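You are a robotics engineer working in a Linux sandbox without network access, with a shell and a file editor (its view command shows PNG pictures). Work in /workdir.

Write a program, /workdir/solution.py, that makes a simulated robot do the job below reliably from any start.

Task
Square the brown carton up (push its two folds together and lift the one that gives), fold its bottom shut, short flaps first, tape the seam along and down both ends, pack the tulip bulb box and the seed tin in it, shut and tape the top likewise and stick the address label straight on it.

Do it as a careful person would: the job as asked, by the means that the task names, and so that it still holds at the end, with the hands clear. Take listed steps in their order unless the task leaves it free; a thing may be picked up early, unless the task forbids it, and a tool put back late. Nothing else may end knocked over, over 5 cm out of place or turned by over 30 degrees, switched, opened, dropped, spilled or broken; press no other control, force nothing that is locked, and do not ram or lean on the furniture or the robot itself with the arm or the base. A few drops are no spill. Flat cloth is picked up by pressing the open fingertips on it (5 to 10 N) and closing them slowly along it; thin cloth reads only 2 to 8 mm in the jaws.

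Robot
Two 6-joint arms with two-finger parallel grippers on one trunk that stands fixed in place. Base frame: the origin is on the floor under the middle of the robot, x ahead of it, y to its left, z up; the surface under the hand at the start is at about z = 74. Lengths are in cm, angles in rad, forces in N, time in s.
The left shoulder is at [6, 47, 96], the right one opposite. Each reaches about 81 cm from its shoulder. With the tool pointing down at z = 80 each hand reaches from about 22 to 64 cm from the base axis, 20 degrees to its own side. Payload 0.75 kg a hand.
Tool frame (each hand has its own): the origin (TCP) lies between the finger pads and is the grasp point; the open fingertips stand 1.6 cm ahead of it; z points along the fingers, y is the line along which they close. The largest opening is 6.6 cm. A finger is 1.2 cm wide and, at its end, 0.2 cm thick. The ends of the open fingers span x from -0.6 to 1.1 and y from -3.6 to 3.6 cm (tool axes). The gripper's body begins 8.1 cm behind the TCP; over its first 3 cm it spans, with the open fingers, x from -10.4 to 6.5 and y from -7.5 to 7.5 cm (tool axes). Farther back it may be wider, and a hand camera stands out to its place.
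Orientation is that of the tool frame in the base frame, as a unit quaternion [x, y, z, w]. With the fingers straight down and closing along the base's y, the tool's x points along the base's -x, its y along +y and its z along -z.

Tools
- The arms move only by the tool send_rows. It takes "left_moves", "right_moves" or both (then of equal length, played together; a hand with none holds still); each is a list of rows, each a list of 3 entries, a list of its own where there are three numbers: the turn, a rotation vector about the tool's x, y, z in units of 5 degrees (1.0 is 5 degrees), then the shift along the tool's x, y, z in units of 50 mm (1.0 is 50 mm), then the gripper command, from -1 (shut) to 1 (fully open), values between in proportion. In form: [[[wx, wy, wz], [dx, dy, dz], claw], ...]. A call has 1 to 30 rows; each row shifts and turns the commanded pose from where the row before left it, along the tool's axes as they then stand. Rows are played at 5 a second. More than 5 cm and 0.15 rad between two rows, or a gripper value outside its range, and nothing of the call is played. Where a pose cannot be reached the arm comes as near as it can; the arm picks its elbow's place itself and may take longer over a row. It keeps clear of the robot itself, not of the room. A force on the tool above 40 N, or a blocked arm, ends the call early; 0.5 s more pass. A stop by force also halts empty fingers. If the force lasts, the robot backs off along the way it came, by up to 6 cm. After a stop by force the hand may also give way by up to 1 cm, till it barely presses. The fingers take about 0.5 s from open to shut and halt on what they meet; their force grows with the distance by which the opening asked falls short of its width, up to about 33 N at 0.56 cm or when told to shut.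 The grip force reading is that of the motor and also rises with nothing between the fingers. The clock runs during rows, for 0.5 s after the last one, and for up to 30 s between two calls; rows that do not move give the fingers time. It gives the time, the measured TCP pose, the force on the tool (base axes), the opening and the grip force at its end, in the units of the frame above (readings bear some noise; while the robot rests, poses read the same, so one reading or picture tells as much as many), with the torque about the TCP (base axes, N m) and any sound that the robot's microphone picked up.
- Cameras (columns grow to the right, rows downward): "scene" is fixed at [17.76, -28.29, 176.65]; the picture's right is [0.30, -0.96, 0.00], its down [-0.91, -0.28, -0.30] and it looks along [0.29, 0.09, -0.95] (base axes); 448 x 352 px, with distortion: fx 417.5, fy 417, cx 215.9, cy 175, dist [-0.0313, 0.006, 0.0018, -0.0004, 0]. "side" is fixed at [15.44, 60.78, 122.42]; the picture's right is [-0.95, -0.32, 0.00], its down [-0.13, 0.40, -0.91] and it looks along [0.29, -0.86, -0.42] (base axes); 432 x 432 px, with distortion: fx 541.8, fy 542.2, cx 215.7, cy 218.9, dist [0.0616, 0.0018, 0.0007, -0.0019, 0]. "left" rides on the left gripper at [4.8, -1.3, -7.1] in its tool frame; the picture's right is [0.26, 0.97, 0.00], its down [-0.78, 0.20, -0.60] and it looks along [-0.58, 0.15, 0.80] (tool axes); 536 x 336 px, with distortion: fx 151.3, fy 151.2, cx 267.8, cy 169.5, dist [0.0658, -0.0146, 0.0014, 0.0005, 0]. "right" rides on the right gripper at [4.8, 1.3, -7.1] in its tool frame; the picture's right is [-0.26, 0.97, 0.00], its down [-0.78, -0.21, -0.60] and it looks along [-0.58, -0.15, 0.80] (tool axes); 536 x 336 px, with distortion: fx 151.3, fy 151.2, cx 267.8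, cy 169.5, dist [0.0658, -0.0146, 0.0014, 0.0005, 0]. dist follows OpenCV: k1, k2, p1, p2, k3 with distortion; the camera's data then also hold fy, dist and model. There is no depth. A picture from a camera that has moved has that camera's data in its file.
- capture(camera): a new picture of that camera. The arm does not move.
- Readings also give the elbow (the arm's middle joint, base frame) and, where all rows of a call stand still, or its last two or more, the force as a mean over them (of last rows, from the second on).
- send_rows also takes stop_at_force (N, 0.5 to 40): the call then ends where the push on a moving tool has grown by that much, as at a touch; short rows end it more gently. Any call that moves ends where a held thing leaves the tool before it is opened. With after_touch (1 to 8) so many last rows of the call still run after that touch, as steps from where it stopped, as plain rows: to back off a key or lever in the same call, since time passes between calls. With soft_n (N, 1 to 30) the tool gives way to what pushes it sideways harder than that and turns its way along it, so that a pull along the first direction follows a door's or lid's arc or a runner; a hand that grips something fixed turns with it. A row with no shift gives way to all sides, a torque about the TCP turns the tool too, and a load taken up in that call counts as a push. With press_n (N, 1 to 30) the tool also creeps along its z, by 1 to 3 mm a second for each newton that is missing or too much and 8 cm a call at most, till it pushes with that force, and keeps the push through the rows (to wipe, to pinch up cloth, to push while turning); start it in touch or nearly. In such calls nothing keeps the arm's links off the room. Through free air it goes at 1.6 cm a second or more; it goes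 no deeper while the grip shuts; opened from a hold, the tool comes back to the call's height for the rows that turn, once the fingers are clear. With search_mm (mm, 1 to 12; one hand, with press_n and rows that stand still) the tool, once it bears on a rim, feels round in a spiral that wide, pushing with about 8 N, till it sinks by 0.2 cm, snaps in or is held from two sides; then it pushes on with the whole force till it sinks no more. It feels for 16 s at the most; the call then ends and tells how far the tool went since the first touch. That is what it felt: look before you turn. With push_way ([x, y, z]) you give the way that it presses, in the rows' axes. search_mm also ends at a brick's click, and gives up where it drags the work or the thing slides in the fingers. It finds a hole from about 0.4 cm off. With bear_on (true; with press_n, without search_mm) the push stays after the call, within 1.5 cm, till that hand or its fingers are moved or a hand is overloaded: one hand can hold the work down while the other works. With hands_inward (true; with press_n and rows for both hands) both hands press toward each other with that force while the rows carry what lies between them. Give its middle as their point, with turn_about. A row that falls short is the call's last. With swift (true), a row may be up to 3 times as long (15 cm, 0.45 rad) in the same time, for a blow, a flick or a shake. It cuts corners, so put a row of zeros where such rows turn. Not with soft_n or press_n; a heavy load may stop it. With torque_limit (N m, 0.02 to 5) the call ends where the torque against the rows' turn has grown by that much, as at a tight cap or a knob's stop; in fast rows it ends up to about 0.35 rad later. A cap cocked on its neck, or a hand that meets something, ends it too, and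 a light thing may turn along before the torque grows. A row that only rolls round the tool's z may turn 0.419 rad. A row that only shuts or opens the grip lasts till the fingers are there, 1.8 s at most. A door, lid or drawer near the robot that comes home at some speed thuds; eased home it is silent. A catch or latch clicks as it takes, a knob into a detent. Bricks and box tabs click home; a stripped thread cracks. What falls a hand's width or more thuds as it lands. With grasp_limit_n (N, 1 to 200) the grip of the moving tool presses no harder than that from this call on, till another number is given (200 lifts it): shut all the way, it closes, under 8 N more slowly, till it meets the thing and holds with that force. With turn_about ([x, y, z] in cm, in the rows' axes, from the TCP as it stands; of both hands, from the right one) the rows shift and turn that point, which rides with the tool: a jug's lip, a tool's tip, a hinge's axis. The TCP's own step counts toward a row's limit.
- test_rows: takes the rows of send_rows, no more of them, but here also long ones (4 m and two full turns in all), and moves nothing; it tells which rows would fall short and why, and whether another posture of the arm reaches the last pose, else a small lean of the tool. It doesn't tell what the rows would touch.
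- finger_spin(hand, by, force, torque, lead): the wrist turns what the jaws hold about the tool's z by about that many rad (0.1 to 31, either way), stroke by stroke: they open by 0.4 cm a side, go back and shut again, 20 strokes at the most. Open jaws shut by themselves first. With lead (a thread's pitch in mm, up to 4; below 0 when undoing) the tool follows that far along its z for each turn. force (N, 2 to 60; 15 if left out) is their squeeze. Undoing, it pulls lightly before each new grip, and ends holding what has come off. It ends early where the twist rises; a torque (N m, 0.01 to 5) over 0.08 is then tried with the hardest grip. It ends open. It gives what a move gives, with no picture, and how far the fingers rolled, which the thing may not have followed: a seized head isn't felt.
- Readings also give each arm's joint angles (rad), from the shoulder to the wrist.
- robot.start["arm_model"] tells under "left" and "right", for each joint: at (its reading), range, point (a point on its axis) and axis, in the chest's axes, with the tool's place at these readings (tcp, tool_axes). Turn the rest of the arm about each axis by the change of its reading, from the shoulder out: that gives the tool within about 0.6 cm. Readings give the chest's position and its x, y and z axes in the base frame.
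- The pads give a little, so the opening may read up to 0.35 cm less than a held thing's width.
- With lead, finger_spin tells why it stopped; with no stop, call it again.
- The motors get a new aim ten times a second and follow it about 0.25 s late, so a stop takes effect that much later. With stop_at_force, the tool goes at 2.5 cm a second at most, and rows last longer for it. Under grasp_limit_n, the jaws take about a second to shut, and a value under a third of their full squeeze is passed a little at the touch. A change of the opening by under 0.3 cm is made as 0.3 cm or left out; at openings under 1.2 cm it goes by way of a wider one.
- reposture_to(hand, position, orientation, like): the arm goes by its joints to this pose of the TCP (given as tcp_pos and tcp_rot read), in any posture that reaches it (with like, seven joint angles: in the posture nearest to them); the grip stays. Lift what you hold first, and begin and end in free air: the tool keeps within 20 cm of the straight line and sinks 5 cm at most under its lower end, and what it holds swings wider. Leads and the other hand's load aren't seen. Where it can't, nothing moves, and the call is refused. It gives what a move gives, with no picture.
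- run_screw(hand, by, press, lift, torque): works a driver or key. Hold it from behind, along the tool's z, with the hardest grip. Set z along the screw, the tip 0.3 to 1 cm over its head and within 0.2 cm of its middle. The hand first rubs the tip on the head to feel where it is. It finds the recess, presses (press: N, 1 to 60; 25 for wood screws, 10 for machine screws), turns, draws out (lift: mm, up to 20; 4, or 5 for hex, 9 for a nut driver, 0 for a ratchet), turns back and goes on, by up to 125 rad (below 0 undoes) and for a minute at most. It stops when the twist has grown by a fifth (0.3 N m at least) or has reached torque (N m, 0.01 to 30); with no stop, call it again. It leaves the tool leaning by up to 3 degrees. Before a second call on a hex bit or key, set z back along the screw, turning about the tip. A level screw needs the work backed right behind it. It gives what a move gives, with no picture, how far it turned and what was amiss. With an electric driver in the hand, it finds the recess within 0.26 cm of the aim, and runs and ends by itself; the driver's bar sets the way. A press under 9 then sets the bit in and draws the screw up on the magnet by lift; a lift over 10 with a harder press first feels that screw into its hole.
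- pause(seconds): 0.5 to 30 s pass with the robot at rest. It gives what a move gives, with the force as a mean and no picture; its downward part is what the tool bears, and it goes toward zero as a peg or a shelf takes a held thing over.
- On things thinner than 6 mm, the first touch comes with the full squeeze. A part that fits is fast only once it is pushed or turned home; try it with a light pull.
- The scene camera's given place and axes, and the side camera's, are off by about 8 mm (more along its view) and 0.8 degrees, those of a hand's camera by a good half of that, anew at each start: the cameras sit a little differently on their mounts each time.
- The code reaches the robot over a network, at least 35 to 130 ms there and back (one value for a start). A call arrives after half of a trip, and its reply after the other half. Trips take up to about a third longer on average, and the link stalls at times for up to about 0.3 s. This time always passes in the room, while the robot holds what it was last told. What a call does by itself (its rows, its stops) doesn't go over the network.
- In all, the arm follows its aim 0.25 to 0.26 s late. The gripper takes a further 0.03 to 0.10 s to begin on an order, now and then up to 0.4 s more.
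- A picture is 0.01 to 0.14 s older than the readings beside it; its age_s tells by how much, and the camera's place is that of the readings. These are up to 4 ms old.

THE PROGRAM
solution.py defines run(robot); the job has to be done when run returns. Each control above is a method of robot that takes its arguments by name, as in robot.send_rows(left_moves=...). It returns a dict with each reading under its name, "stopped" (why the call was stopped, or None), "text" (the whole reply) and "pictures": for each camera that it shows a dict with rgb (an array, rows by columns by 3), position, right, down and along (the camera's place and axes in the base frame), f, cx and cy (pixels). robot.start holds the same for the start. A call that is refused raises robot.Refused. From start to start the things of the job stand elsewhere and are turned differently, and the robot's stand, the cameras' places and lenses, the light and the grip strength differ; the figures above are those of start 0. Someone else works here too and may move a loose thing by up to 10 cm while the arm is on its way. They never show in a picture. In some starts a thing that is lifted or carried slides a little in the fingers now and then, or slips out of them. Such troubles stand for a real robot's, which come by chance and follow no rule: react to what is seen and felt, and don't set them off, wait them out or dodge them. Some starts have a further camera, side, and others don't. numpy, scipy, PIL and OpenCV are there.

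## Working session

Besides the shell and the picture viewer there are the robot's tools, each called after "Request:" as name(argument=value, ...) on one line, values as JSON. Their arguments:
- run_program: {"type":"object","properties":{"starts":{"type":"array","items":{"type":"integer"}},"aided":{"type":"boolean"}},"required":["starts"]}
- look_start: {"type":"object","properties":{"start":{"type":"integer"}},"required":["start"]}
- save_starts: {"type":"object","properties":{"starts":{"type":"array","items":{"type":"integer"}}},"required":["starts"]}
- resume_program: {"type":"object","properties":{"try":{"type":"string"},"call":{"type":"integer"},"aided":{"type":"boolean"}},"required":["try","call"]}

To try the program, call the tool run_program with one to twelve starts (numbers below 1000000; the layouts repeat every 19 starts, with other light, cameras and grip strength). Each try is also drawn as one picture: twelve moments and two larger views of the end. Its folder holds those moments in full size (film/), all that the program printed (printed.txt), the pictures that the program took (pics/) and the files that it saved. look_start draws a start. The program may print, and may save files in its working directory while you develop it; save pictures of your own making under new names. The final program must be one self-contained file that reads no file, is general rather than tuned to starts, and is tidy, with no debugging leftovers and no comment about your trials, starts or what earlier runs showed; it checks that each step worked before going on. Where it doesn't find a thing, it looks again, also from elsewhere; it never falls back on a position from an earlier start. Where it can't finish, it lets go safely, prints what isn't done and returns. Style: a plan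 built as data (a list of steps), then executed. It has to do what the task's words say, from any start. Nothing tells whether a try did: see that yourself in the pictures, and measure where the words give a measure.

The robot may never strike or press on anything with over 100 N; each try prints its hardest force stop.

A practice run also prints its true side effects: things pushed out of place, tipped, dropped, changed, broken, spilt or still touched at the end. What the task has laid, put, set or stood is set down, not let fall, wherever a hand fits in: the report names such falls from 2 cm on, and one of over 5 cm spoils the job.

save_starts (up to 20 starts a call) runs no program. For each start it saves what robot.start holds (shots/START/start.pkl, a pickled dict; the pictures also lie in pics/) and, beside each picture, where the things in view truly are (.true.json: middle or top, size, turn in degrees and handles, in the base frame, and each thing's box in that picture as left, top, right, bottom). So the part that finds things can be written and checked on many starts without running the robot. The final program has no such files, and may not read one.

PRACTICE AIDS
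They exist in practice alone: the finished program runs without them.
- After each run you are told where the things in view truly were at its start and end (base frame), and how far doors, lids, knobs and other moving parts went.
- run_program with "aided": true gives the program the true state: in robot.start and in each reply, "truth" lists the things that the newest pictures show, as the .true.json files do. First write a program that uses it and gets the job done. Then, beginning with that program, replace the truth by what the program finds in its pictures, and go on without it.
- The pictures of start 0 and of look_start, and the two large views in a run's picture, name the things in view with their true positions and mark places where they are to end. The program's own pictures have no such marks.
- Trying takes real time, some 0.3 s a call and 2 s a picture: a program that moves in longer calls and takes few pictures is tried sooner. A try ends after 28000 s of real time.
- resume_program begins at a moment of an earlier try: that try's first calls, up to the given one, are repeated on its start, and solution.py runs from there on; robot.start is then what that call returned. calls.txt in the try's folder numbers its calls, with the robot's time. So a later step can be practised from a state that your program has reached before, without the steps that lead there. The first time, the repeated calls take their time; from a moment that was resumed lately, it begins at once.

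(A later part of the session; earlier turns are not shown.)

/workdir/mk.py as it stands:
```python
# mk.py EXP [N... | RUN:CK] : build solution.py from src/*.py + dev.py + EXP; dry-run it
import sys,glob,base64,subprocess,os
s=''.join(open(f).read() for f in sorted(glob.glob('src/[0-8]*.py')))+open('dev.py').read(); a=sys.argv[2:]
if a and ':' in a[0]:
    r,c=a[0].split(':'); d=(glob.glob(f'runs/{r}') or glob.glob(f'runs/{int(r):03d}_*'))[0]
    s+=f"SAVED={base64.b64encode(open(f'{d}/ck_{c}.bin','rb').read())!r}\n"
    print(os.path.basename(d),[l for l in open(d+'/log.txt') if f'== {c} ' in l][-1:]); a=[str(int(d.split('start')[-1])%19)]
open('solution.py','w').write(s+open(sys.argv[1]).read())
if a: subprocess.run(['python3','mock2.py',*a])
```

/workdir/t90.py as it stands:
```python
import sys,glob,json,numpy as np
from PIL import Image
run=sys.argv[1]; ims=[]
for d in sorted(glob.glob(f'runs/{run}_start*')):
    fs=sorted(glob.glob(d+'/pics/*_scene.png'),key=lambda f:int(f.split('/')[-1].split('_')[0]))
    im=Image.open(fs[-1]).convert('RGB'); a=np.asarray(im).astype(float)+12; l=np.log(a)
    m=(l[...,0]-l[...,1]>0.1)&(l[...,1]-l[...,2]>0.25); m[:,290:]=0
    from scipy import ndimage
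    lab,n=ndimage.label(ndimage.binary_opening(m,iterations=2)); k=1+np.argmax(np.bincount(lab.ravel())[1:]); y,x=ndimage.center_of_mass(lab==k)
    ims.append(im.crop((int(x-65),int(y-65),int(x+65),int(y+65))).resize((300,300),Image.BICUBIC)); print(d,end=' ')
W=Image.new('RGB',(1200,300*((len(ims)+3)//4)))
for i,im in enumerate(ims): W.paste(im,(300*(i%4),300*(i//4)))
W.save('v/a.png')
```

Request:
run_program(starts=[380,381,382,383,384,385,386,387,388,389,390,393])

```text
start 380: the program ran to its end; ended at 1118 s after 680 calls; force stops 0; side effects: none; picture: runs/163_start380/film.png
truly, at the start (base frame, cm): brown carton middle [43.0, -22.6, 74.2], turned -95.0 degrees; tulip bulb box middle [40.0, 0.0, 77.5], turned 1.0 degrees; brown carton inside top [38.6, -22.2, 81.8], turned -95.0 degrees; seed tin middle [44.1, 11.4, 77.7], turned -57.0 degrees; address label middle [60.1, -1.1, 81.5], turned -90.0 degrees; brown carton back bottom flap middle [32.9, -36.8, 75.1], turned to 0.0 degrees (shut 90.0, open 0.0); brown carton back wall middle [41.8, -37.5, 75.1], turned to 178.0 degrees (shut 90.0, open 0.0); brown carton front bottom flap middle [34.2, -21.8, 74.2], turned to 0.0 degrees (shut 90.0, open 0.0); brown carton left bottom flap middle [34.8, -18.9, 74.8], turned to 0.0 degrees (shut 90.0, open 0.0); brown carton left wall middle [43.3, -19.6, 74.8], turned to 2.0 degrees (shut 90.0, open 0.0); brown carton right bottom flap middle [33.1, -39.8, 74.4], turned to -0.0 degrees (shut 90.0, open 0.0); brown carton right wall middle [41.6, -40.5, 74.4], turned to 2.0 degrees (shut 90.0, open 0.0); brown carton back top flap middle [50.7, -38.2, 75.1], turned to 0.0 degrees (shut 90.0, open 0.0); brown carton front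 top flap middle [51.9, -23.3, 74.2], turned to 0.0 degrees (shut 90.0, open 0.0); brown carton left top flap middle [51.7, -20.3, 74.8], turned to 0.0 degrees (shut 90.0, open 0.0); brown carton right top flap middle [50.0, -41.2, 74.4], turned to -0.0 degrees (shut 90.0, open 0.0)
truly, at the end (base frame, cm): tulip bulb box middle [44.0, -21.1, 77.8], turned 23.0 degrees; brown carton inside top [43.7, -20.9, 74.8], turned -65.0 degrees; seed tin middle [42.7, -15.3, 78.5], turned 56.0 degrees; address label middle [46.6, -19.7, 84.5], turned -155.0 degrees
truly, parts that move: brown carton back bottom flap turns from 90 (shut) to 0 (open) degrees: 0 at the start, -6.9 to 90.7 on the way, 90 at the end; brown carton back wall turns from 90 (shut) to 0 (open) degrees: 178 at the start, 45 to 178 on the way, 92.3 at the end; brown carton front bottom flap turns from 90 (shut) to 0 (open) degrees: 0 at the start, 0 to 90.3 on the way, 90 at the end; brown carton left bottom flap turns from 90 (shut) to 0 (open) degrees: 0 at the start, 0 to 98.2 on the way, 89.7 at the end; brown carton left wall turns from 90 (shut) to 0 (open) degrees: 2 at the start, 2 to 135 on the way, 87.7 at the end; brown carton right bottom flap turns from 90 (shut) to 0 (open) degrees: -0 at the start, -0 to 136.8 on the way, 89.7 at the end; brown carton right wall turns from 90 (shut) to 0 (open) degrees: 2 at the start, 2 to 135 on the way, 87.7 at the end; brown carton back top flap turns from 90 (shut) to 0 (open) degrees: 0 at the start, -0.7 to 90.3 on the way, 90.2 at the end
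The carton is packed, taped and labelled.

start 381: the program ran to its end; ended at 1095 s after 655 calls; force stops 0; side effects: none; picture: runs/163_start381/film.png
truly, at the start (base frame, cm): brown carton middle [45.0, -22.0, 74.2], turned -90.0 degrees; tulip bulb box middle [40.5, -3.3, 77.5], turned -2.0 degrees; brown carton inside top [40.5, -22.0, 81.8], turned -90.0 degrees; seed tin middle [47.4, 8.4, 77.7], turned -31.0 degrees; address label middle [59.0, 1.5, 81.5], turned -90.0 degrees; brown carton left bottom flap middle [36.5, -19.0, 74.8], turned to 0.0 degrees (shut 90.0, open 0.0); brown carton left wall middle [45.0, -19.0, 74.8], turned to 2.0 degrees (shut 90.0, open 0.0); brown carton front bottom flap middle [36.1, -22.0, 74.2], turned to 0.0 degrees (shut 90.0, open 0.0); label feeder middle [61.6, 1.5, 77.7], turned -90.0 degrees; brown carton back bottom flap middle [36.1, -37.0, 75.1], turned to 0.0 degrees (shut 90.0, open 0.0); brown carton right bottom flap middle [36.5, -40.0, 74.4], turned to -0.0 degrees (shut 90.0, open 0.0); brown carton back wall middle [45.0, -37.0, 75.1], turned to 178.0 degrees (shut 90.0, open 0.0); brown carton left top flap middle [53.5, -19.0, 74.8], turned to 0.0 degrees (shut 90.0, open 0.0); brown carton right wall middle [45.0, -40.0, 74.4], turned to 2.0 degrees (shut 90.0, open 0.0); brown carton front top flap middle [53.9, -22.0, 74.2], turned to 0.0 degrees (shut 90.0, open 0.0); brown carton back top flap middle [53.9, -37.0, 75.1], turned to 0.0 degrees (shut 90.0, open 0.0)
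truly, at the end (base frame, cm): brown carton middle [50.7, -13.6, 79.2], turned -62.0 degrees; tulip bulb box middle [43.8, -17.3, 77.8], turned 26.0 degrees; brown carton inside top [43.9, -17.2, 74.8], turned -62.0 degrees; seed tin middle [42.6, -11.5, 78.5], turned 130.0 degrees; address label middle [46.6, -15.6, 84.5], turned -152.0 degrees
truly, parts that move: brown carton left bottom flap turns from 90 (shut) to 0 (open) degrees: 0 at the start, 0 to 95 on the way, 89.7 at the end; brown carton left wall turns from 90 (shut) to 0 (open) degrees: 2 at the start, 2 to 135 on the way, 88.9 at the end; brown carton front bottom flap turns from 90 (shut) to 0 (open) degrees: 0 at the start, 0 to 90.3 on the way, 90 at the end; brown carton back bottom flap turns from 90 (shut) to 0 (open) degrees: 0 at the start, -6.7 to 90.5 on the way, 90 at the end; brown carton right bottom flap turns from 90 (shut) to 0 (open) degrees: -0 at the start, -0 to 133.6 on the way, 89.7 at the end; brown carton back wall turns from 90 (shut) to 0 (open) degrees: 178 at the start, 45 to 178 on the way, 91.1 at the end; brown carton left top flap turns from 90 (shut) to 0 (open) degrees: 0 at the start, -2.9 to 97.3 on the way, 89.9 at the end; brown carton right wall turns from 90 (shut) to 0 (open) degrees: 2 at the start, 2 to 135 on the way, 88.9 at the end
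The carton is packed, taped and labelled.

start 382: the program ran to its end; ended at 1059 s after 625 calls; force stops 0; side effects: none; picture: runs/163_start382/film.png
truly, at the start (base frame, cm): brown carton middle [38.5, -20.2, 74.2], turned -79.0 degrees; tulip bulb box middle [35.2, -0.4, 77.5], turned 172.0 degrees; brown carton inside top [34.1, -21.0, 81.8], turned -79.0 degrees; seed tin middle [40.1, 13.6, 77.7], turned 23.0 degrees; address label middle [47.0, 0.7, 81.5], turned -97.0 degrees; brown carton back wall middle [41.3, -34.9, 75.1], turned to 178.0 degrees (shut 90.0, open 0.0); label feeder middle [49.6, 0.4, 77.7], turned -97.0 degrees; brown carton back top flap middle [50.0, -33.3, 75.1], turned to 0.0 degrees (shut 90.0, open 0.0); brown carton back bottom flap middle [32.5, -36.6, 75.1], turned to 0.0 degrees (shut 90.0, open 0.0); brown carton right bottom flap middle [33.5, -39.5, 74.4], turned to -0.0 degrees (shut 90.0, open 0.0); red tape gun middle [39.4, -52.8, 76.9], turned -2.0 degrees; brown carton left wall middle [38.0, -17.2, 74.8], turned to 2.0 degrees (shut 90.0, open 0.0); brown carton front top flap middle [47.2, -18.6, 74.2], turned to 0.0 degrees (shut 90.0, open 0.0); brown carton left top flap middle [46.3, -15.7, 74.8], turned to 0.0 degrees (shut 90.0, open 0.0); brown carton left bottom flap middle [29.6, -18.8, 74.8], turned to 0.0 degrees (shut 90.0, open 0.0); brown carton front bottom flap middle [29.8, -21.8, 74.2], turned to 0.0 degrees (shut 90.0, open 0.0)
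truly, at the end (base frame, cm): brown carton middle [39.7, -10.3, 79.2], turned -75.0 degrees; tulip bulb box middle [32.4, -12.1, 78.0], turned -168.0 degrees; brown carton inside top [32.3, -12.3, 74.8], turned -75.0 degrees; seed tin middle [32.0, -6.2, 78.5], turned 132.0 degrees; address label middle [35.5, -11.4, 84.5], turned -164.0 degrees; red tape gun middle [39.8, -53.0, 76.9], turned 0.0 degrees
truly, parts that move: brown carton back wall turns from 90 (shut) to 0 (open) degrees: 178 at the start, 45 to 178 on the way, 91.8 at the end; brown carton back top flap turns from 90 (shut) to 0 (open) degrees: 0 at the start, -0.5 to 90.3 on the way, 90.2 at the end; brown carton back bottom flap turns from 90 (shut) to 0 (open) degrees: 0 at the start, -11.4 to 90.4 on the way, 90 at the end; brown carton right bottom flap turns from 90 (shut) to 0 (open) degrees: -0 at the start, -0 to 131.6 on the way, 89.7 at the end; brown carton left wall turns from 90 (shut) to 0 (open) degrees: 2 at the start, 2 to 135 on the way, 88.2 at the end; brown carton front top flap turns from 90 (shut) to 0 (open) degrees: 0 at the start, 0 to 90.5 on the way, 90.3 at the end; brown carton left top flap turns from 90 (shut) to 0 (open) degrees: 0 at the start, -3.8 to 95 on the way, 90 at the end; brown carton left bottom flap turns from 90 (shut) to 0 (open) degrees: 0 at the start, 0 to 92.2 on the way, 89.7 at the end
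Trouble with 'slide the flat carton to where there is room': the flat carton did not come along
The carton is packed, taped and labelled.

start 383: the program ran to its end; ended at 1166 s after 674 calls; force stops 0; side effects: none; picture: runs/163_start383/film.png
truly, at the start (base frame, cm): tulip bulb box middle [36.4, 3.7, 77.5], turned 53.0 degrees; brown carton inside top [44.4, -15.0, 81.8], turned -101.0 degrees; seed tin middle [31.9, 22.2, 77.7], turned -168.0 degrees; address label middle [52.2, 4.2, 81.5], turned -99.0 degrees; brown carton left bottom flap middle [41.0, -11.3, 74.8], turned to 0.0 degrees (shut 90.0, open 0.0); brown carton front bottom flap middle [40.0, -14.1, 74.2], turned to 0.0 degrees (shut 90.0, open 0.0); brown carton left wall middle [49.3, -12.9, 74.8], turned to 2.0 degrees (shut 90.0, open 0.0); brown carton back bottom flap middle [37.1, -28.8, 75.1], turned to 0.0 degrees (shut 90.0, open 0.0); brown carton back wall middle [45.8, -30.6, 75.1], turned to 178.0 degrees (shut 90.0, open 0.0); brown carton right bottom flap middle [36.9, -31.9, 74.4], turned to -0.0 degrees (shut 90.0, open 0.0); brown carton right wall middle [45.2, -33.5, 74.4], turned to 2.0 degrees (shut 90.0, open 0.0); brown carton left top flap middle [57.7, -14.6, 74.8], turned to 0.0 degrees (shut 90.0, open 0.0); brown carton front top flap middle [57.5, -17.6, 74.2], turned to 0.0 degrees (shut 90.0, open 0.0); label feeder middle [54.7, 3.8, 77.7], turned -99.0 degrees; brown carton back top flap middle [54.5, -32.3, 75.1], turned to 0.0 degrees (shut 90.0, open 0.0); red tape gun middle [43.9, -51.2, 76.9], turned 16.0 degrees
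truly, at the end (base frame, cm): brown carton middle [46.4, -6.8, 79.2], turned -63.0 degrees; tulip bulb box middle [39.6, -10.5, 77.8], turned 25.0 degrees; brown carton inside top [39.6, -10.3, 74.8], turned -63.0 degrees; seed tin middle [38.6, -4.6, 78.5], turned -56.0 degrees; address label middle [42.5, -8.9, 84.5], turned -153.0 degrees; red tape gun middle [43.9, -51.6, 76.9], turned 17.0 degrees
truly, parts that move: brown carton left bottom flap turns from 90 (shut) to 0 (open) degrees: 0 at the start, 0 to 97 on the way, 89.7 at the end; brown carton front bottom flap turns from 90 (shut) to 0 (open) degrees: 0 at the start, -0.1 to 90.3 on the way, 90 at the end; brown carton left wall turns from 90 (shut) to 0 (open) degrees: 2 at the start, 2 to 135 on the way, 88.4 at the end; brown carton back bottom flap turns from 90 (shut) to 0 (open) degrees: 0 at the start, -7.1 to 90.5 on the way, 90 at the end; brown carton back wall turns from 90 (shut) to 0 (open) degrees: 178 at the start, 45 to 178 on the way, 91.6 at the end; brown carton right bottom flap turns from 90 (shut) to 0 (open) degrees: -0 at the start, -0 to 132.4 on the way, 89.7 at the end; brown carton right wall turns from 90 (shut) to 0 (open) degrees: 2 at the start, 2 to 135 on the way, 88.4 at the end; brown carton left top flap turns from 90 (shut) to 0 (open) degrees: 0 at the start, -2.6 to 97.8 on the way, 89.9 at the end
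Trouble with 'slide the flat carton to where there is room': the flat carton did not come along
Trouble with 'take the tape gun': stopped in row 7 (right hand): the held thing left the tool; the commanded pose is now the measured one
The carton is packed, taped and labelled.

start 384: the program ran to its end; ended at 1013 s after 596 calls; force stops 0; side effects: none; picture: runs/163_start384/film.png
truly, at the start (base frame, cm): brown carton middle [36.9, -9.4, 74.2], turned -96.0 degrees; tulip bulb box middle [34.3, 11.4, 77.5], turned -30.0 degrees; brown carton inside top [32.4, -8.9, 81.8], turned -96.0 degrees; seed tin middle [30.4, 23.0, 77.7], turned 141.0 degrees; address label middle [55.1, 17.2, 81.5], turned -88.0 degrees; brown carton left wall middle [37.2, -6.4, 74.8], turned to 2.0 degrees (shut 90.0, open 0.0); brown carton left bottom flap middle [28.8, -5.5, 74.8], turned to 0.0 degrees (shut 90.0, open 0.0); brown carton front bottom flap middle [28.0, -8.4, 74.2], turned to 0.0 degrees (shut 90.0, open 0.0); brown carton left top flap middle [45.6, -7.3, 74.8], turned to 0.0 degrees (shut 90.0, open 0.0); brown carton front top flap middle [45.7, -10.3, 74.2], turned to 0.0 degrees (shut 90.0, open 0.0); brown carton back wall middle [35.3, -24.3, 75.1], turned to 178.0 degrees (shut 90.0, open 0.0); brown carton back bottom flap middle [26.4, -23.3, 75.1], turned to 0.0 degrees (shut 90.0, open 0.0); brown carton right wall middle [35.0, -27.3, 74.4], turned to 2.0 degrees (shut 90.0, open 0.0); brown carton back top flap middle [44.1, -25.2, 75.1], turned to 0.0 degrees (shut 90.0, open 0.0); brown carton right bottom flap middle [26.5, -26.4, 74.4], turned to -0.0 degrees (shut 90.0, open 0.0); brown carton right top flap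 middle [43.4, -28.2, 74.4], turned to -0.0 degrees (shut 90.0, open 0.0)
truly, at the end (base frame, cm): brown carton middle [46.4, -6.4, 79.2], turned -61.0 degrees; tulip bulb box middle [40.0, -10.2, 77.8], turned 27.0 degrees; brown carton inside top [39.6, -10.1, 74.8], turned -61.0 degrees; seed tin middle [38.3, -4.7, 78.5], turned -111.0 degrees; address label middle [42.5, -8.4, 84.5], turned -151.0 degrees
truly, parts that move: brown carton left wall turns from 90 (shut) to 0 (open) degrees: 2 at the start, 2 to 135 on the way, 88.7 at the end; brown carton left bottom flap turns from 90 (shut) to 0 (open) degrees: 0 at the start, 0 to 98.3 on the way, 89.7 at the end; brown carton front bottom flap turns from 90 (shut) to 0 (open) degrees: 0 at the start, 0 to 90.3 on the way, 90 at the end; brown carton left top flap turns from 90 (shut) to 0 (open) degrees: 0 at the start, -1.4 to 98.1 on the way, 90 at the end; brown carton front top flap turns from 90 (shut) to 0 (open) degrees: 0 at the start, 0 to 90.4 on the way, 90.3 at the end; brown carton back wall turns from 90 (shut) to 0 (open) degrees: 178 at the start, 45 to 178 on the way, 91.3 at the end; brown carton back bottom flap turns from 90 (shut) to 0 (open) degrees: 0 at the start, -6.6 to 90.3 on the way, 90 at the end; brown carton right wall turns from 90 (shut) to 0 (open) degrees: 2 at the start, 2 to 135 on the way, 88.7 at the end
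The carton is packed, taped and labelled.

start 385: the program ran to its end; ended at 1124 s after 699 calls; force stops 0; side effects: none; picture: runs/163_start385/film.png
truly, at the start (base frame, cm): brown carton middle [38.9, -20.7, 74.2], turned -83.0 degrees; tulip bulb box middle [37.7, 1.1, 77.5], turned -22.0 degrees; brown carton inside top [34.5, -21.3, 81.8], turned -83.0 degrees; seed tin middle [34.9, 12.7, 77.7], turned 31.0 degrees; address label middle [59.1, 3.6, 81.5], turned -65.0 degrees; brown carton back wall middle [40.6, -35.6, 75.1], turned to 178.0 degrees (shut 90.0, open 0.0); brown carton back top flap middle [49.5, -34.6, 75.1], turned to 0.0 degrees (shut 90.0, open 0.0); brown carton right wall middle [41.0, -38.6, 74.4], turned to 2.0 degrees (shut 90.0, open 0.0); brown carton back bottom flap middle [31.8, -36.7, 75.1], turned to 0.0 degrees (shut 90.0, open 0.0); brown carton right bottom flap middle [32.6, -39.6, 74.4], turned to -0.0 degrees (shut 90.0, open 0.0); brown carton left wall middle [38.5, -17.7, 74.8], turned to 2.0 degrees (shut 90.0, open 0.0); brown carton left bottom flap middle [30.1, -18.7, 74.8], turned to 0.0 degrees (shut 90.0, open 0.0); brown carton front top flap middle [47.7, -19.7, 74.2], turned to 0.0 degrees (shut 90.0, open 0.0); brown carton left top flap middle [47.0, -16.8, 74.8], turned to 0.0 degrees (shut 90.0, open 0.0); brown carton front bottom flap middle [30.1, -21.8, 74.2], turned to 0.0 degrees (shut 90.0, open 0.0); label feeder middle [61.5, 4.7, 77.7], turned -65.0 degrees
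truly, at the end (base frame, cm): brown carton middle [47.7, -16.7, 79.2], turned -70.0 degrees; tulip bulb box middle [41.1, -19.2, 77.8], turned 21.0 degrees; brown carton inside top [40.5, -19.3, 74.8], turned -70.0 degrees; seed tin middle [40.2, -13.7, 78.5], turned 141.0 degrees; address label middle [43.4, -18.1, 84.5], turned -159.0 degrees; red tape gun middle [42.2, -56.2, 76.9], turned 13.0 degrees
truly, parts that move: brown carton back wall turns from 90 (shut) to 0 (open) degrees: 178 at the start, 45 to 178 on the way, 92.2 at the end; brown carton back top flap turns from 90 (shut) to 0 (open) degrees: 0 at the start, -2.2 to 90.3 on the way, 90.2 at the end; brown carton right wall turns from 90 (shut) to 0 (open) degrees: 2 at the start, 2 to 135 on the way, 87.8 at the end; brown carton back bottom flap turns from 90 (shut) to 0 (open) degrees: 0 at the start, -7.3 to 90.4 on the way, 90 at the end; brown carton right bottom flap turns from 90 (shut) to 0 (open) degrees: -0 at the start, -0 to 133.7 on the way, 89.7 at the end; brown carton left wall turns from 90 (shut) to 0 (open) degrees: 2 at the start, 2 to 135 on the way, 87.8 at the end; brown carton left bottom flap turns from 90 (shut) to 0 (open) degrees: 0 at the start, 0 to 97.9 on the way, 89.7 at the end; brown carton front top flap turns from 90 (shut) to 0 (open) degrees: 0 at the start, -0.3 to 90.3 on the way, 90.2 at the end
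Trouble with 'pack the seed tin': the seed tin has been moved
The carton is packed, taped and labelled.

start 386: the program ran to its end; ended at 1861 s after 1087 calls; force stops 0; side effects: none; picture: runs/163_start386/film.png
truly, at the start (base frame, cm): brown carton middle [36.5, -21.0, 74.2], turned -82.0 degrees; tulip bulb box middle [28.7, 4.3, 77.5], turned -4.0 degrees; brown carton inside top [32.1, -21.6, 81.8], turned -82.0 degrees; seed tin middle [24.1, 14.9, 77.7], turned 22.0 degrees; address label middle [47.0, 12.0, 81.5], turned -66.0 degrees; label feeder middle [49.3, 13.1, 77.7], turned -66.0 degrees; brown carton left wall middle [36.1, -18.0, 74.8], turned to 2.0 degrees (shut 90.0, open 0.0); brown carton left bottom flap middle [27.7, -19.2, 74.8], turned to 0.0 degrees (shut 90.0, open 0.0); brown carton front bottom flap middle [27.7, -22.2, 74.2], turned to 0.0 degrees (shut 90.0, open 0.0); brown carton back wall middle [38.6, -35.8, 75.1], turned to 178.0 degrees (shut 90.0, open 0.0); brown carton back bottom flap middle [29.8, -37.0, 75.1], turned to 0.0 degrees (shut 90.0, open 0.0); brown carton left top flap middle [44.5, -16.8, 74.8], turned to 0.0 degrees (shut 90.0, open 0.0); brown carton front top flap middle [45.3, -19.7, 74.2], turned to 0.0 degrees (shut 90.0, open 0.0); brown carton right wall middle [39.0, -38.8, 74.4], turned to 2.0 degrees (shut 90.0, open 0.0); brown carton right bottom flap middle [30.6, -40.0, 74.4], turned to -0.0 degrees (shut 90.0, open 0.0); brown carton back top flap middle [47.4, -34.6, 75.1], turned to 0.0 degrees (shut 90.0, open 0.0)
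truly, at the end (base frame, cm): brown carton middle [45.0, -6.4, 79.2], turned -61.0 degrees; tulip bulb box middle [38.6, -10.2, 77.8], turned 26.0 degrees; brown carton inside top [38.3, -10.1, 74.8], turned -61.0 degrees; seed tin middle [37.1, -4.7, 78.5], turned 103.0 degrees; address label middle [47.0, 12.0, 81.5], turned -66.0 degrees; red tape gun middle [37.7, -54.9, 76.9], turned -2.0 degrees
truly, parts that move: brown carton left wall turns from 90 (shut) to 0 (open) degrees: 2 at the start, 2 to 135 on the way, 88.7 at the end; brown carton left bottom flap turns from 90 (shut) to 0 (open) degrees: 0 at the start, 0 to 99.7 on the way, 89.7 at the end; brown carton front bottom flap turns from 90 (shut) to 0 (open) degrees: 0 at the start, -0.1 to 90.3 on the way, 90 at the end; brown carton back wall turns from 90 (shut) to 0 (open) degrees: 178 at the start, 45 to 178 on the way, 91.3 at the end; brown carton back bottom flap turns from 90 (shut) to 0 (open) degrees: 0 at the start, -10.9 to 90.5 on the way, 90 at the end; brown carton left top flap turns from 90 (shut) to 0 (open) degrees: 0 at the start, -1.4 to 97.3 on the way, 90 at the end; brown carton front top flap turns from 90 (shut) to 0 (open) degrees: 0 at the start, -0.5 to 90.6 on the way, 90.3 at the end; brown carton right wall turns from 90 (shut) to 0 (open) degrees: 2 at the start, 2 to 135 on the way, 88.7 at the end
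Trouble with 'stand the tulip bulb box out of the way': stopped in row 6 (left hand): the held thing left the tool; the commanded pose is now the measured one
Trouble with 'take the tape gun': stopped in row 14 (right hand): the held thing left the tool; the commanded pose is now the measured one
Trouble with 'tape the bottom': the tape does not stick
Trouble with 'take the tape gun again': stopped in row 20 (right hand): the held thing left the tool; the commanded pose is now the measured one
Trouble with 'take the tape gun again': stopped in row 12 (right hand): the held thing left the tool; the commanded pose is now the measured one
Trouble with 'tape the top': the tape does not stick
Trouble with 'tape the top': the tape does not stick
Trouble with 'tape the top': the tape does not stick
Trouble with 'tape the top': the tape does not stick
Not done: tape the top; put the tape gun back again; make room at the label feeder; peel the label off the feeder; stick the label on

start 387: the program ran to its end; ended at 1068 s after 663 calls; force stops 0; side effects: none; picture: runs/163_start387/film.png
truly, at the start (base frame, cm): brown carton middle [35.8, -10.6, 74.2], turned -88.0 degrees; tulip bulb box middle [29.3, 10.2, 77.5], turned 1.0 degrees; brown carton inside top [31.4, -10.7, 81.8], turned -88.0 degrees; seed tin middle [27.2, 18.5, 77.7], turned -98.0 degrees; address label middle [48.2, 11.5, 81.5], turned -112.0 degrees; brown carton left wall middle [35.7, -7.6, 74.8], turned to 2.0 degrees (shut 90.0, open 0.0); brown carton left bottom flap middle [27.2, -7.9, 74.8], turned to 0.0 degrees (shut 90.0, open 0.0); brown carton front bottom flap middle [26.9, -10.9, 74.2], turned to 0.0 degrees (shut 90.0, open 0.0); brown carton left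 top flap middle [44.2, -7.2, 74.8], turned to 0.0 degrees (shut 90.0, open 0.0); brown carton back wall middle [36.4, -25.6, 75.1], turned to 178.0 degrees (shut 90.0, open 0.0); brown carton front top flap middle [44.7, -10.2, 74.2], turned to 0.0 degrees (shut 90.0, open 0.0); brown carton back bottom flap middle [27.5, -25.9, 75.1], turned to 0.0 degrees (shut 90.0, open 0.0); label feeder middle [50.6, 10.5, 77.7], turned -112.0 degrees; brown carton back top flap middle [45.3, -25.2, 75.1], turned to 0.0 degrees (shut 90.0, open 0.0); leaflet middle [71.6, -12.0, 87.3], turned -90.0 degrees; red tape gun middle [35.7, -49.0, 76.9], turned 19.0 degrees
truly, at the end (base frame, cm): brown carton middle [46.2, -6.3, 79.2], turned -63.0 degrees; tulip bulb box middle [39.1, -10.1, 78.0], turned 25.0 degrees; brown carton inside top [39.4, -9.9, 74.8], turned -63.0 degrees; seed tin middle [38.0, -4.2, 78.5], turned 19.0 degrees; address label middle [42.4, -8.3, 84.5], turned -152.0 degrees; red tape gun middle [35.7, -49.1, 76.9], turned 21.0 degrees
truly, parts that move: brown carton left wall turns from 90 (shut) to 0 (open) degrees: 2 at the start, 2 to 135 on the way, 88 at the end; brown carton left bottom flap turns from 90 (shut) to 0 (open) degrees: 0 at the start, 0 to 94.5 on the way, 89.7 at the end; brown carton front bottom flap turns from 90 (shut) to 0 (open) degrees: 0 at the start, -8.8 to 90.3 on the way, 90 at the end; brown carton left top flap turns from 90 (shut) to 0 (open) degrees: 0 at the start, -3.3 to 94.4 on the way, 89.9 at the end; brown carton back wall turns from 90 (shut) to 0 (open) degrees: 178 at the start, 45 to 178 on the way, 92 at the end; brown carton front top flap turns from 90 (shut) to 0 (open) degrees: 0 at the start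, 0 to 90.4 on the way, 90.2 at the end; brown carton back bottom flap turns from 90 (shut) to 0 (open) degrees: 0 at the start, -11.1 to 90.4 on the way, 90 at the end; brown carton back top flap turns from 90 (shut) to 0 (open) degrees: 0 at the start, 0 to 90.3 on the way, 90.2 at the end
Trouble with 'stand the seed tin out of the way': the seed tin has been moved
The carton is packed, taped and labelled.

start 388: the program ran to its end; ended at 1049 s after 632 calls; force stops 0; side effects: none; picture: runs/163_start388/film.png
truly, at the start (base frame, cm): brown carton middle [38.8, -20.0, 74.2], turned -81.0 degrees; tulip bulb box middle [27.4, 3.6, 77.5], turned -33.0 degrees; brown carton inside top [34.4, -20.7, 81.8], turned -81.0 degrees; seed tin middle [31.5, 17.3, 77.7], turned -39.0 degrees; address label middle [48.3, 6.1, 81.5], turned -85.0 degrees; label feeder middle [50.9, 6.3, 77.7], turned -85.0 degrees; brown carton left wall middle [38.4, -17.1, 74.8], turned to 2.0 degrees (shut 90.0, open 0.0); brown carton back wall middle [41.1, -34.9, 75.1], turned to 178.0 degrees (shut 90.0, open 0.0); brown carton left bottom flap middle [30.0, -18.3, 74.8], turned to 0.0 degrees (shut 90.0, open 0.0); brown carton left top flap middle [46.8, -15.8, 74.8], turned to 0.0 degrees (shut 90.0, open 0.0); brown carton front bottom flap middle [30.1, -21.4, 74.2], turned to 0.0 degrees (shut 90.0, open 0.0); brown carton front top flap middle [47.6, -18.7, 74.2], turned to 0.0 degrees (shut 90.0, open 0.0); brown carton back bottom flap middle [32.3, -36.2, 75.1], turned to 0.0 degrees (shut 90.0, open 0.0); brown carton back top flap middle [49.9, -33.5, 75.1], turned to 0.0 degrees (shut 90.0, open 0.0); brown carton right bottom flap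 middle [33.1, -39.1, 74.4], turned to -0.0 degrees (shut 90.0, open 0.0); brown carton right top flap middle [49.9, -36.6, 74.4], turned to -0.0 degrees (shut 90.0, open 0.0)
truly, at the end (base frame, cm): brown carton middle [43.0, -8.1, 79.2], turned -68.0 degrees; tulip bulb box middle [36.0, -10.9, 78.0], turned 17.0 degrees; brown carton inside top [35.9, -11.0, 74.8], turned -68.0 degrees; seed tin middle [35.0, -5.1, 78.5], turned 70.0 degrees; address label middle [38.7, -9.7, 84.5], turned -157.0 degrees; red tape gun middle [36.8, -54.7, 76.9], turned 1.0 degrees
truly, parts that move: brown carton left wall turns from 90 (shut) to 0 (open) degrees: 2 at the start, 2 to 135 on the way, 88.8 at the end; brown carton back wall turns from 90 (shut) to 0 (open) degrees: 178 at the start, 45 to 178 on the way, 91.2 at the end; brown carton left bottom flap turns from 90 (shut) to 0 (open) degrees: 0 at the start, 0 to 96.1 on the way, 89.7 at the end; brown carton left top flap turns from 90 (shut) to 0 (open) degrees: 0 at the start, -3.1 to 98.3 on the way, 90 at the end; brown carton front bottom flap turns from 90 (shut) to 0 (open) degrees: 0 at the start, -0.5 to 90.3 on the way, 90 at the end; brown carton front top flap turns from 90 (shut) to 0 (open) degrees: 0 at the start, -0.4 to 90.3 on the way, 90.3 at the end; brown carton back bottom flap turns from 90 (shut) to 0 (open) degrees: 0 at the start, -11.5 to 90.4 on the way, 90 at the end; brown carton back top flap turns from 90 (shut) to 0 (open) degrees: 0 at the start, -2.2 to 90.3 on the way, 90.2 at the end
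The carton is packed, taped and labelled.

start 389: the program ran to its end; ended at 1061 s after 635 calls; force stops 0; side effects: none; picture: runs/163_start389/film.png
truly, at the start (base frame, cm): brown carton middle [37.6, -13.2, 74.2], turned -85.0 degrees; tulip bulb box middle [34.9, 6.6, 77.5], turned 53.0 degrees; brown carton inside top [33.2, -13.6, 81.8], turned -85.0 degrees; seed tin middle [35.6, 21.8, 77.7], turned -147.0 degrees; address label middle [51.4, 12.9, 81.5], turned -100.0 degrees; brown carton left bottom flap middle [28.9, -11.0, 74.8], turned to 0.0 degrees (shut 90.0, open 0.0); brown carton left wall middle [37.3, -10.2, 74.8], turned to 2.0 degrees (shut 90.0, open 0.0); brown carton front bottom flap middle [28.8, -14.0, 74.2], turned to 0.0 degrees (shut 90.0, open 0.0); brown carton left top flap middle [45.8, -9.5, 74.8], turned to 0.0 degrees (shut 90.0, open 0.0); brown carton front top flap middle [46.5, -12.4, 74.2], turned to 0.0 degrees (shut 90.0, open 0.0); brown carton back bottom flap middle [30.1, -29.0, 75.1], turned to 0.0 degrees (shut 90.0, open 0.0); brown carton back wall middle [39.0, -28.2, 75.1], turned to 178.0 degrees (shut 90.0, open 0.0); brown carton right bottom flap middle [30.8, -31.9, 74.4], turned to -0.0 degrees (shut 90.0, open 0.0); brown carton right wall middle [39.2, -31.2, 74.4], turned to 2.0 degrees (shut 90.0, open 0.0); brown carton back top flap middle [47.8, -27.4, 75.1], turned to 0.0 degrees (shut 90.0, open 0.0); brown carton right top flap middle [47.7, -30.4, 74.4], turned to -0.0 degrees (shut 90.0, open 0.0)
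truly, at the end (base frame, cm): brown carton middle [46.1, -7.0, 79.2], turned -64.0 degrees; tulip bulb box middle [39.3, -10.7, 78.0], turned 22.0 degrees; brown carton inside top [39.2, -10.4, 74.8], turned -64.0 degrees; seed tin middle [38.0, -4.9, 78.5], turned -38.0 degrees; address label middle [41.8, -9.0, 84.5], turned -153.0 degrees; red tape gun middle [47.0, -55.9, 76.9], turned 5.0 degrees
truly, parts that move: brown carton left bottom flap turns from 90 (shut) to 0 (open) degrees: 0 at the start, 0 to 97.4 on the way, 89.7 at the end; brown carton left wall turns from 90 (shut) to 0 (open) degrees: 2 at the start, 2 to 135 on the way, 88.2 at the end; brown carton front bottom flap turns from 90 (shut) to 0 (open) degrees: 0 at the start, 0 to 90.3 on the way, 90 at the end; brown carton left top flap turns from 90 (shut) to 0 (open) degrees: 0 at the start, -3.1 to 95.4 on the way, 89.9 at the end; brown carton front top flap turns from 90 (shut) to 0 (open) degrees: 0 at the start, -0.1 to 90.3 on the way, 90.2 at the end; brown carton back bottom flap turns from 90 (shut) to 0 (open) degrees: 0 at the start, -6.9 to 90.3 on the way, 90 at the end; brown carton back wall turns from 90 (shut) to 0 (open) degrees: 178 at the start, 45 to 178 on the way, 91.8 at the end; brown carton right bottom flap turns from 90 (shut) to 0 (open) degrees: -0 at the start, -0 to 126.7 on the way, 89.7 at the end
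The carton is packed, taped and labelled.

start 390: the program ran to its end; ended at 1132 s after 677 calls; force stops 0; side effects: none; picture: runs/163_start390/film.png
truly, at the start (base frame, cm): brown carton middle [30.9, -13.8, 74.2], turned -74.0 degrees; tulip bulb box middle [30.0, 10.5, 77.5], turned 23.0 degrees; brown carton inside top [26.7, -15.0, 81.8], turned -74.0 degrees; seed tin middle [35.3, 21.9, 77.7], turned -112.0 degrees; address label middle [49.9, 14.2, 81.5], turned -83.0 degrees; brown carton left wall middle [30.1, -10.9, 74.8], turned to 2.0 degrees (shut 90.0, open 0.0); brown carton left top flap middle [38.3, -8.6, 74.8], turned to 0.0 degrees (shut 90.0, open 0.0); brown carton front top flap middle [39.5, -11.4, 74.2], turned to 0.0 degrees (shut 90.0, open 0.0); brown carton left bottom flap middle [21.9, -13.3, 74.8], turned to 0.0 degrees (shut 90.0, open 0.0); brown carton front bottom flap middle [22.4, -16.3, 74.2], turned to 0.0 degrees (shut 90.0, open 0.0); label feeder middle [52.5, 14.5, 77.7], turned -83.0 degrees; brown carton back wall middle [35.0, -28.3, 75.1], turned to 178.0 degrees (shut 90.0, open 0.0); brown carton back top flap middle [43.6, -25.8, 75.1], turned to 0.0 degrees (shut 90.0, open 0.0); brown carton back bottom flap middle [26.5, -30.7, 75.1], turned to 0.0 degrees (shut 90.0, open 0.0); brown carton right wall middle [35.9, -31.2, 74.4], turned to 2.0 degrees (shut 90.0, open 0.0); brown carton right top flap middle [44.0, -28.8, 74.4], turned to -0.0 degrees (shut 90.0, open 0.0)
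truly, at the end (base frame, cm): brown carton middle [45.1, -7.7, 79.2], turned -61.0 degrees; tulip bulb box middle [38.9, -11.3, 77.8], turned -153.0 degrees; brown carton inside top [38.4, -11.4, 74.8], turned -61.0 degrees; seed tin middle [37.2, -5.6, 78.5], turned -4.0 degrees; address label middle [41.1, -9.6, 84.5], turned -150.0 degrees; red tape gun middle [39.4, -50.0, 76.9], turned 11.0 degrees
truly, parts that move: brown carton left wall turns from 90 (shut) to 0 (open) degrees: 2 at the start, 2 to 135 on the way, 88.6 at the end; brown carton left top flap turns from 90 (shut) to 0 (open) degrees: 0 at the start, -2.8 to 98.8 on the way, 89.9 at the end; brown carton front top flap turns from 90 (shut) to 0 (open) degrees: 0 at the start, 0 to 90.4 on the way, 90.3 at the end; brown carton left bottom flap turns from 90 (shut) to 0 (open) degrees: 0 at the start, 0 to 97.1 on the way, 89.7 at the end; brown carton front bottom flap turns from 90 (shut) to 0 (open) degrees: 0 at the start, -0.4 to 90.3 on the way, 90 at the end; brown carton back wall turns from 90 (shut) to 0 (open) degrees: 178 at the start, 45 to 178 on the way, 91.4 at the end; brown carton back top flap turns from 90 (shut) to 0 (open) degrees: 0 at the start, -1.7 to 90.3 on the way, 90.2 at the end; brown carton back bottom flap turns from 90 (shut) to 0 (open) degrees: 0 at the start, -6.9 to 90.4 on the way, 90 at the end
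The carton is packed, taped and labelled.

start 393: the program ran to its end; ended at 1103 s after 674 calls; force stops 0; side effects: none; picture: runs/163_start393/film.png
truly, at the start (base frame, cm): brown carton middle [30.0, -22.0, 74.2], turned -90.0 degrees; tulip bulb box middle [24.3, -0.1, 77.5], turned -107.0 degrees; brown carton inside top [25.5, -22.0, 81.8], turned -90.0 degrees; seed tin middle [35.9, 10.0, 77.7], turned -171.0 degrees; address label middle [44.0, 1.5, 81.5], turned -90.0 degrees; label feeder middle [46.6, 1.5, 77.7], turned -90.0 degrees; brown carton back top flap middle [38.9, -37.0, 75.1], turned to 0.0 degrees (shut 90.0, open 0.0); brown carton right top flap middle [38.5, -40.0, 74.4], turned to -0.0 degrees (shut 90.0, open 0.0); brown carton left top flap middle [38.5, -19.0, 74.8], turned to 0.0 degrees (shut 90.0, open 0.0); brown carton left wall middle [30.0, -19.0, 74.8], turned to 2.0 degrees (shut 90.0, open 0.0); brown carton back wall middle [30.0, -37.0, 75.1], turned to 178.0 degrees (shut 90.0, open 0.0); brown carton right wall middle [30.0, -40.0, 74.4], turned to 2.0 degrees (shut 90.0, open 0.0); leaflet middle [65.9, -33.5, 87.3], turned -90.0 degrees; brown carton front top flap middle [38.9, -22.0, 74.2], turned to 0.0 degrees (shut 90.0, open 0.0); brown carton left bottom flap middle [21.5, -19.0, 74.8], turned to 0.0 degrees (shut 90.0, open 0.0); red tape gun middle [33.9, -60.1, 76.9], turned 10.0 degrees
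truly, at the end (base frame, cm): brown carton middle [38.3, -11.8, 79.2], turned -80.0 degrees; tulip bulb box middle [30.5, -13.2, 78.0], turned 6.0 degrees; brown carton inside top [30.7, -13.2, 74.8], turned -80.0 degrees; seed tin middle [30.9, -7.2, 78.5], turned -74.0 degrees; address label middle [34.0, -12.5, 84.5], turned -169.0 degrees; red tape gun middle [33.3, -59.9, 76.9], turned 8.0 degrees
truly, parts that move: brown carton back top flap turns from 90 (shut) to 0 (open) degrees: 0 at the start, -1.7 to 90.3 on the way, 90.2 at the end; brown carton right top flap turns from 90 (shut) to 0 (open) degrees: -0 at the start, -0 to 131.3 on the way, 90 at the end; brown carton left top flap turns from 90 (shut) to 0 (open) degrees: 0 at the start, -2.9 to 96.6 on the way, 90 at the end; brown carton left wall turns from 90 (shut) to 0 (open) degrees: 2 at the start, 2 to 135 on the way, 87.8 at the end; brown carton back wall turns from 90 (shut) to 0 (open) degrees: 178 at the start, 45 to 178 on the way, 92.2 at the end; brown carton right wall turns from 90 (shut) to 0 (open) degrees: 2 at the start, 2 to 135 on the way, 87.8 at the end; brown carton front top flap turns from 90 (shut) to 0 (open) degrees: 0 at the start, -1 to 90.3 on the way, 90.3 at the end; brown carton left bottom flap turns from 90 (shut) to 0 (open) degrees: 0 at the start, 0 to 96.7 on the way, 89.7 at the end
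Trouble with 'slide the flat carton to where there is room': the flat carton did not come along
The carton is packed, taped and labelled.
```

```bash
cd /workdir; python3 t90.py 163; ls runs/163_start386 runs/163_start386/film; wc runs/163_start386/calls.txt
```

```text
runs/163_start380 runs/163_start381 runs/163_start382 runs/163_start383 runs/163_start384 runs/163_start385 runs/163_start386 runs/163_start387 runs/163_start388 runs/163_start389 runs/163_start390 runs/163_start393 runs/163_start386:
calls.txt
film
film.png
pics
printed.txt
solution.py

runs/163_start386/film:
00_0s.png
01_118s.png
02_296s.png
03_533s.png
04_728s.png
05_922s.png
06_1149s.png
07_1291s.png
08_1451s.png
09_1586s.png
10_1740s.png
11_1861s.png
 1087  4348 24224 runs/163_start386/calls.txt
```

View /workdir/runs/163_start386/film.png

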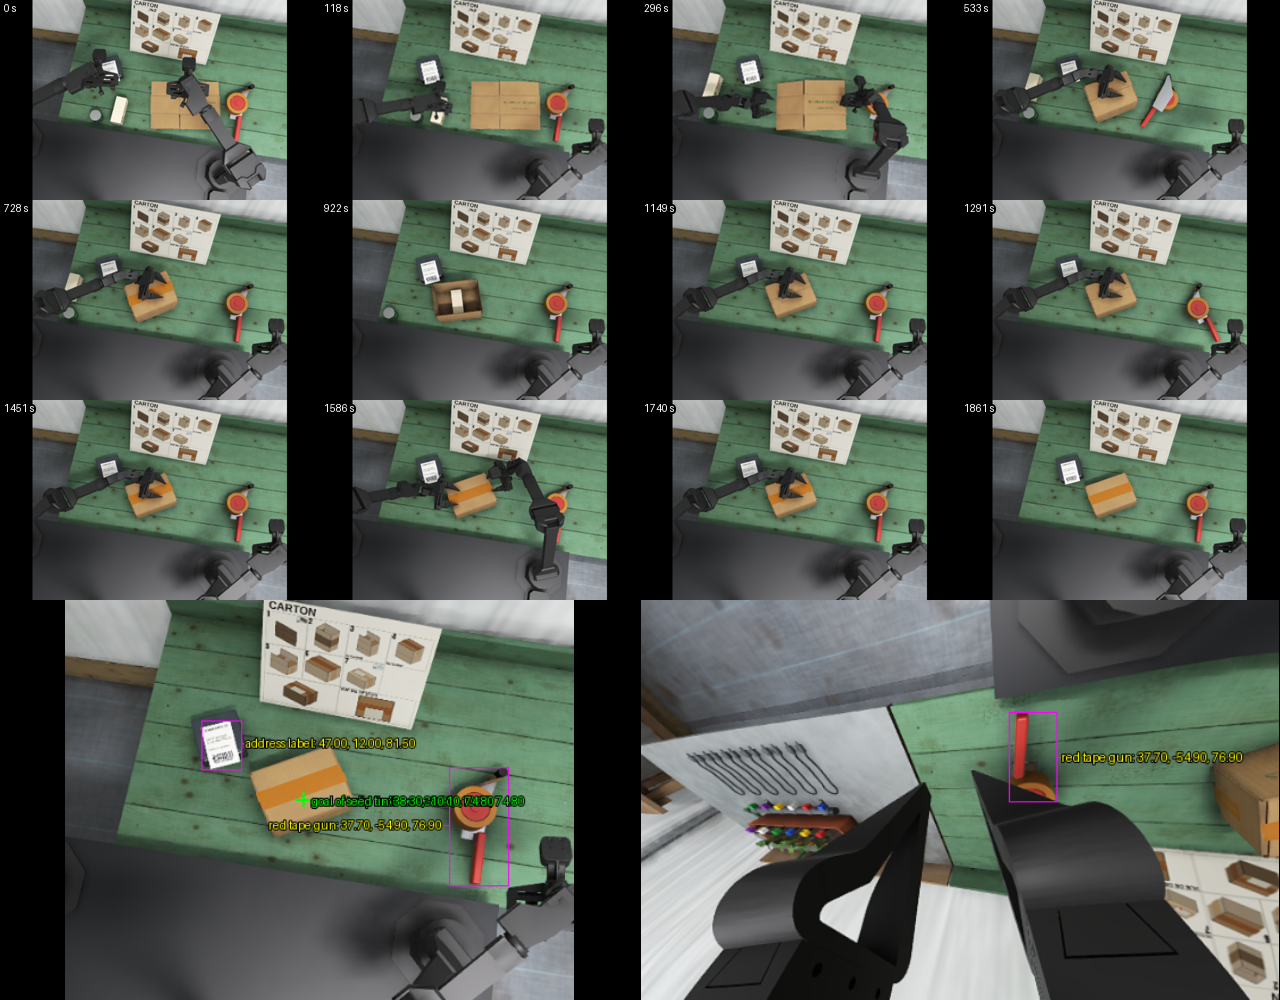

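View /workdir/v/a.png

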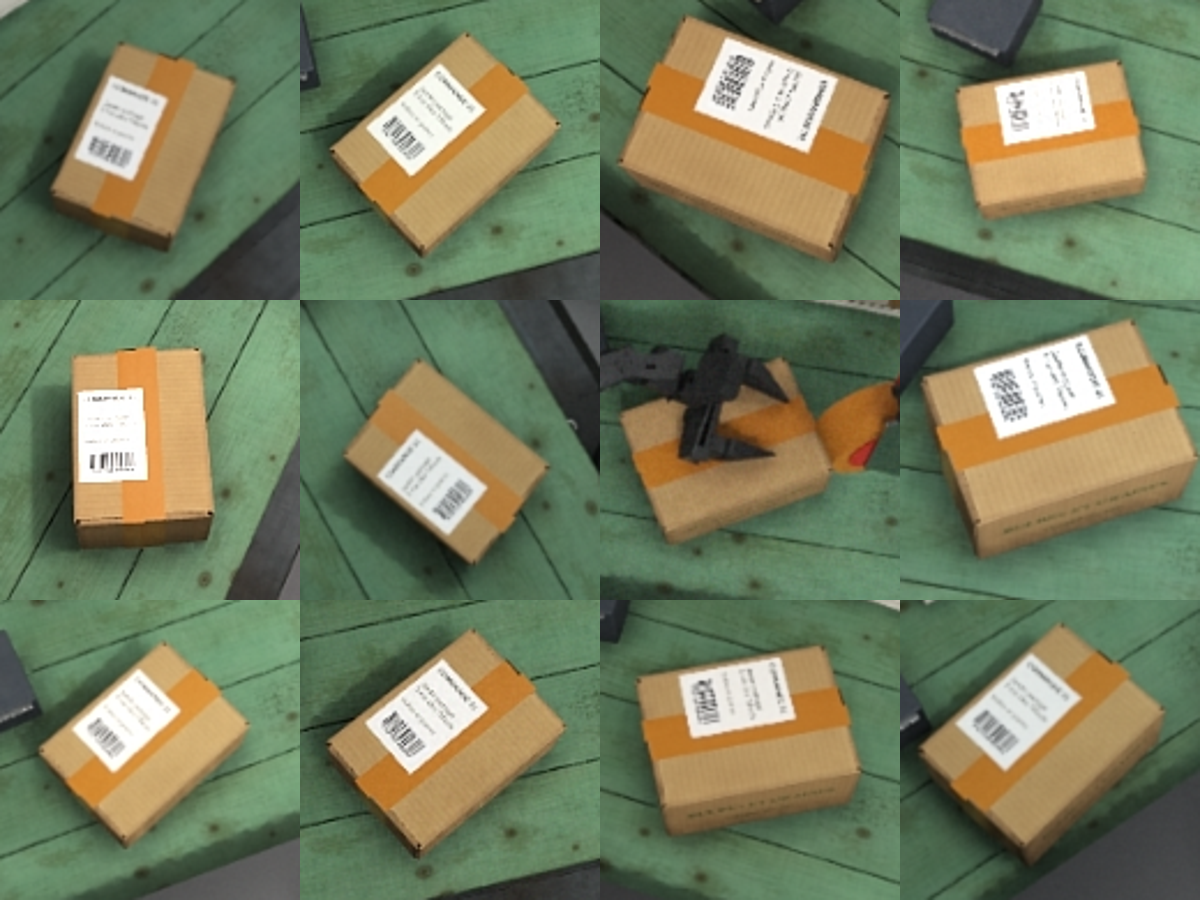

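```bash
cd /workdir && cat e9.py && python3 mk.py e9.py && cat lg.sh && sed -n 1,5p runs/163_start386/calls.txt
```

```text
TRACE={'roller'}
def run(robot):
    go(robot,0,24)
#!/bin/bash
# lg.sh RUNDIR first [last] : log of steps first..last
awk -v a="$2" -v b="${3:-99}" '/## [0-9]+ /{match($0,/## [0-9]+/); n=substr($0,RSTART+3,RLENGTH-3)+0} n>=a&&n<=b' runs/$1*/log.txt | sed 's/brown carton//; s/  */ /g; s/; the commanded pose.*//' | awk '$0!=p{print}{p=$0}' | cut -c1-${W:-190}
1 1.0 s reposture_to
2 3.4 s reposture_to
3 6.4 s send_rows
4 7.4 s send_rows
5 7.5 s capture
```

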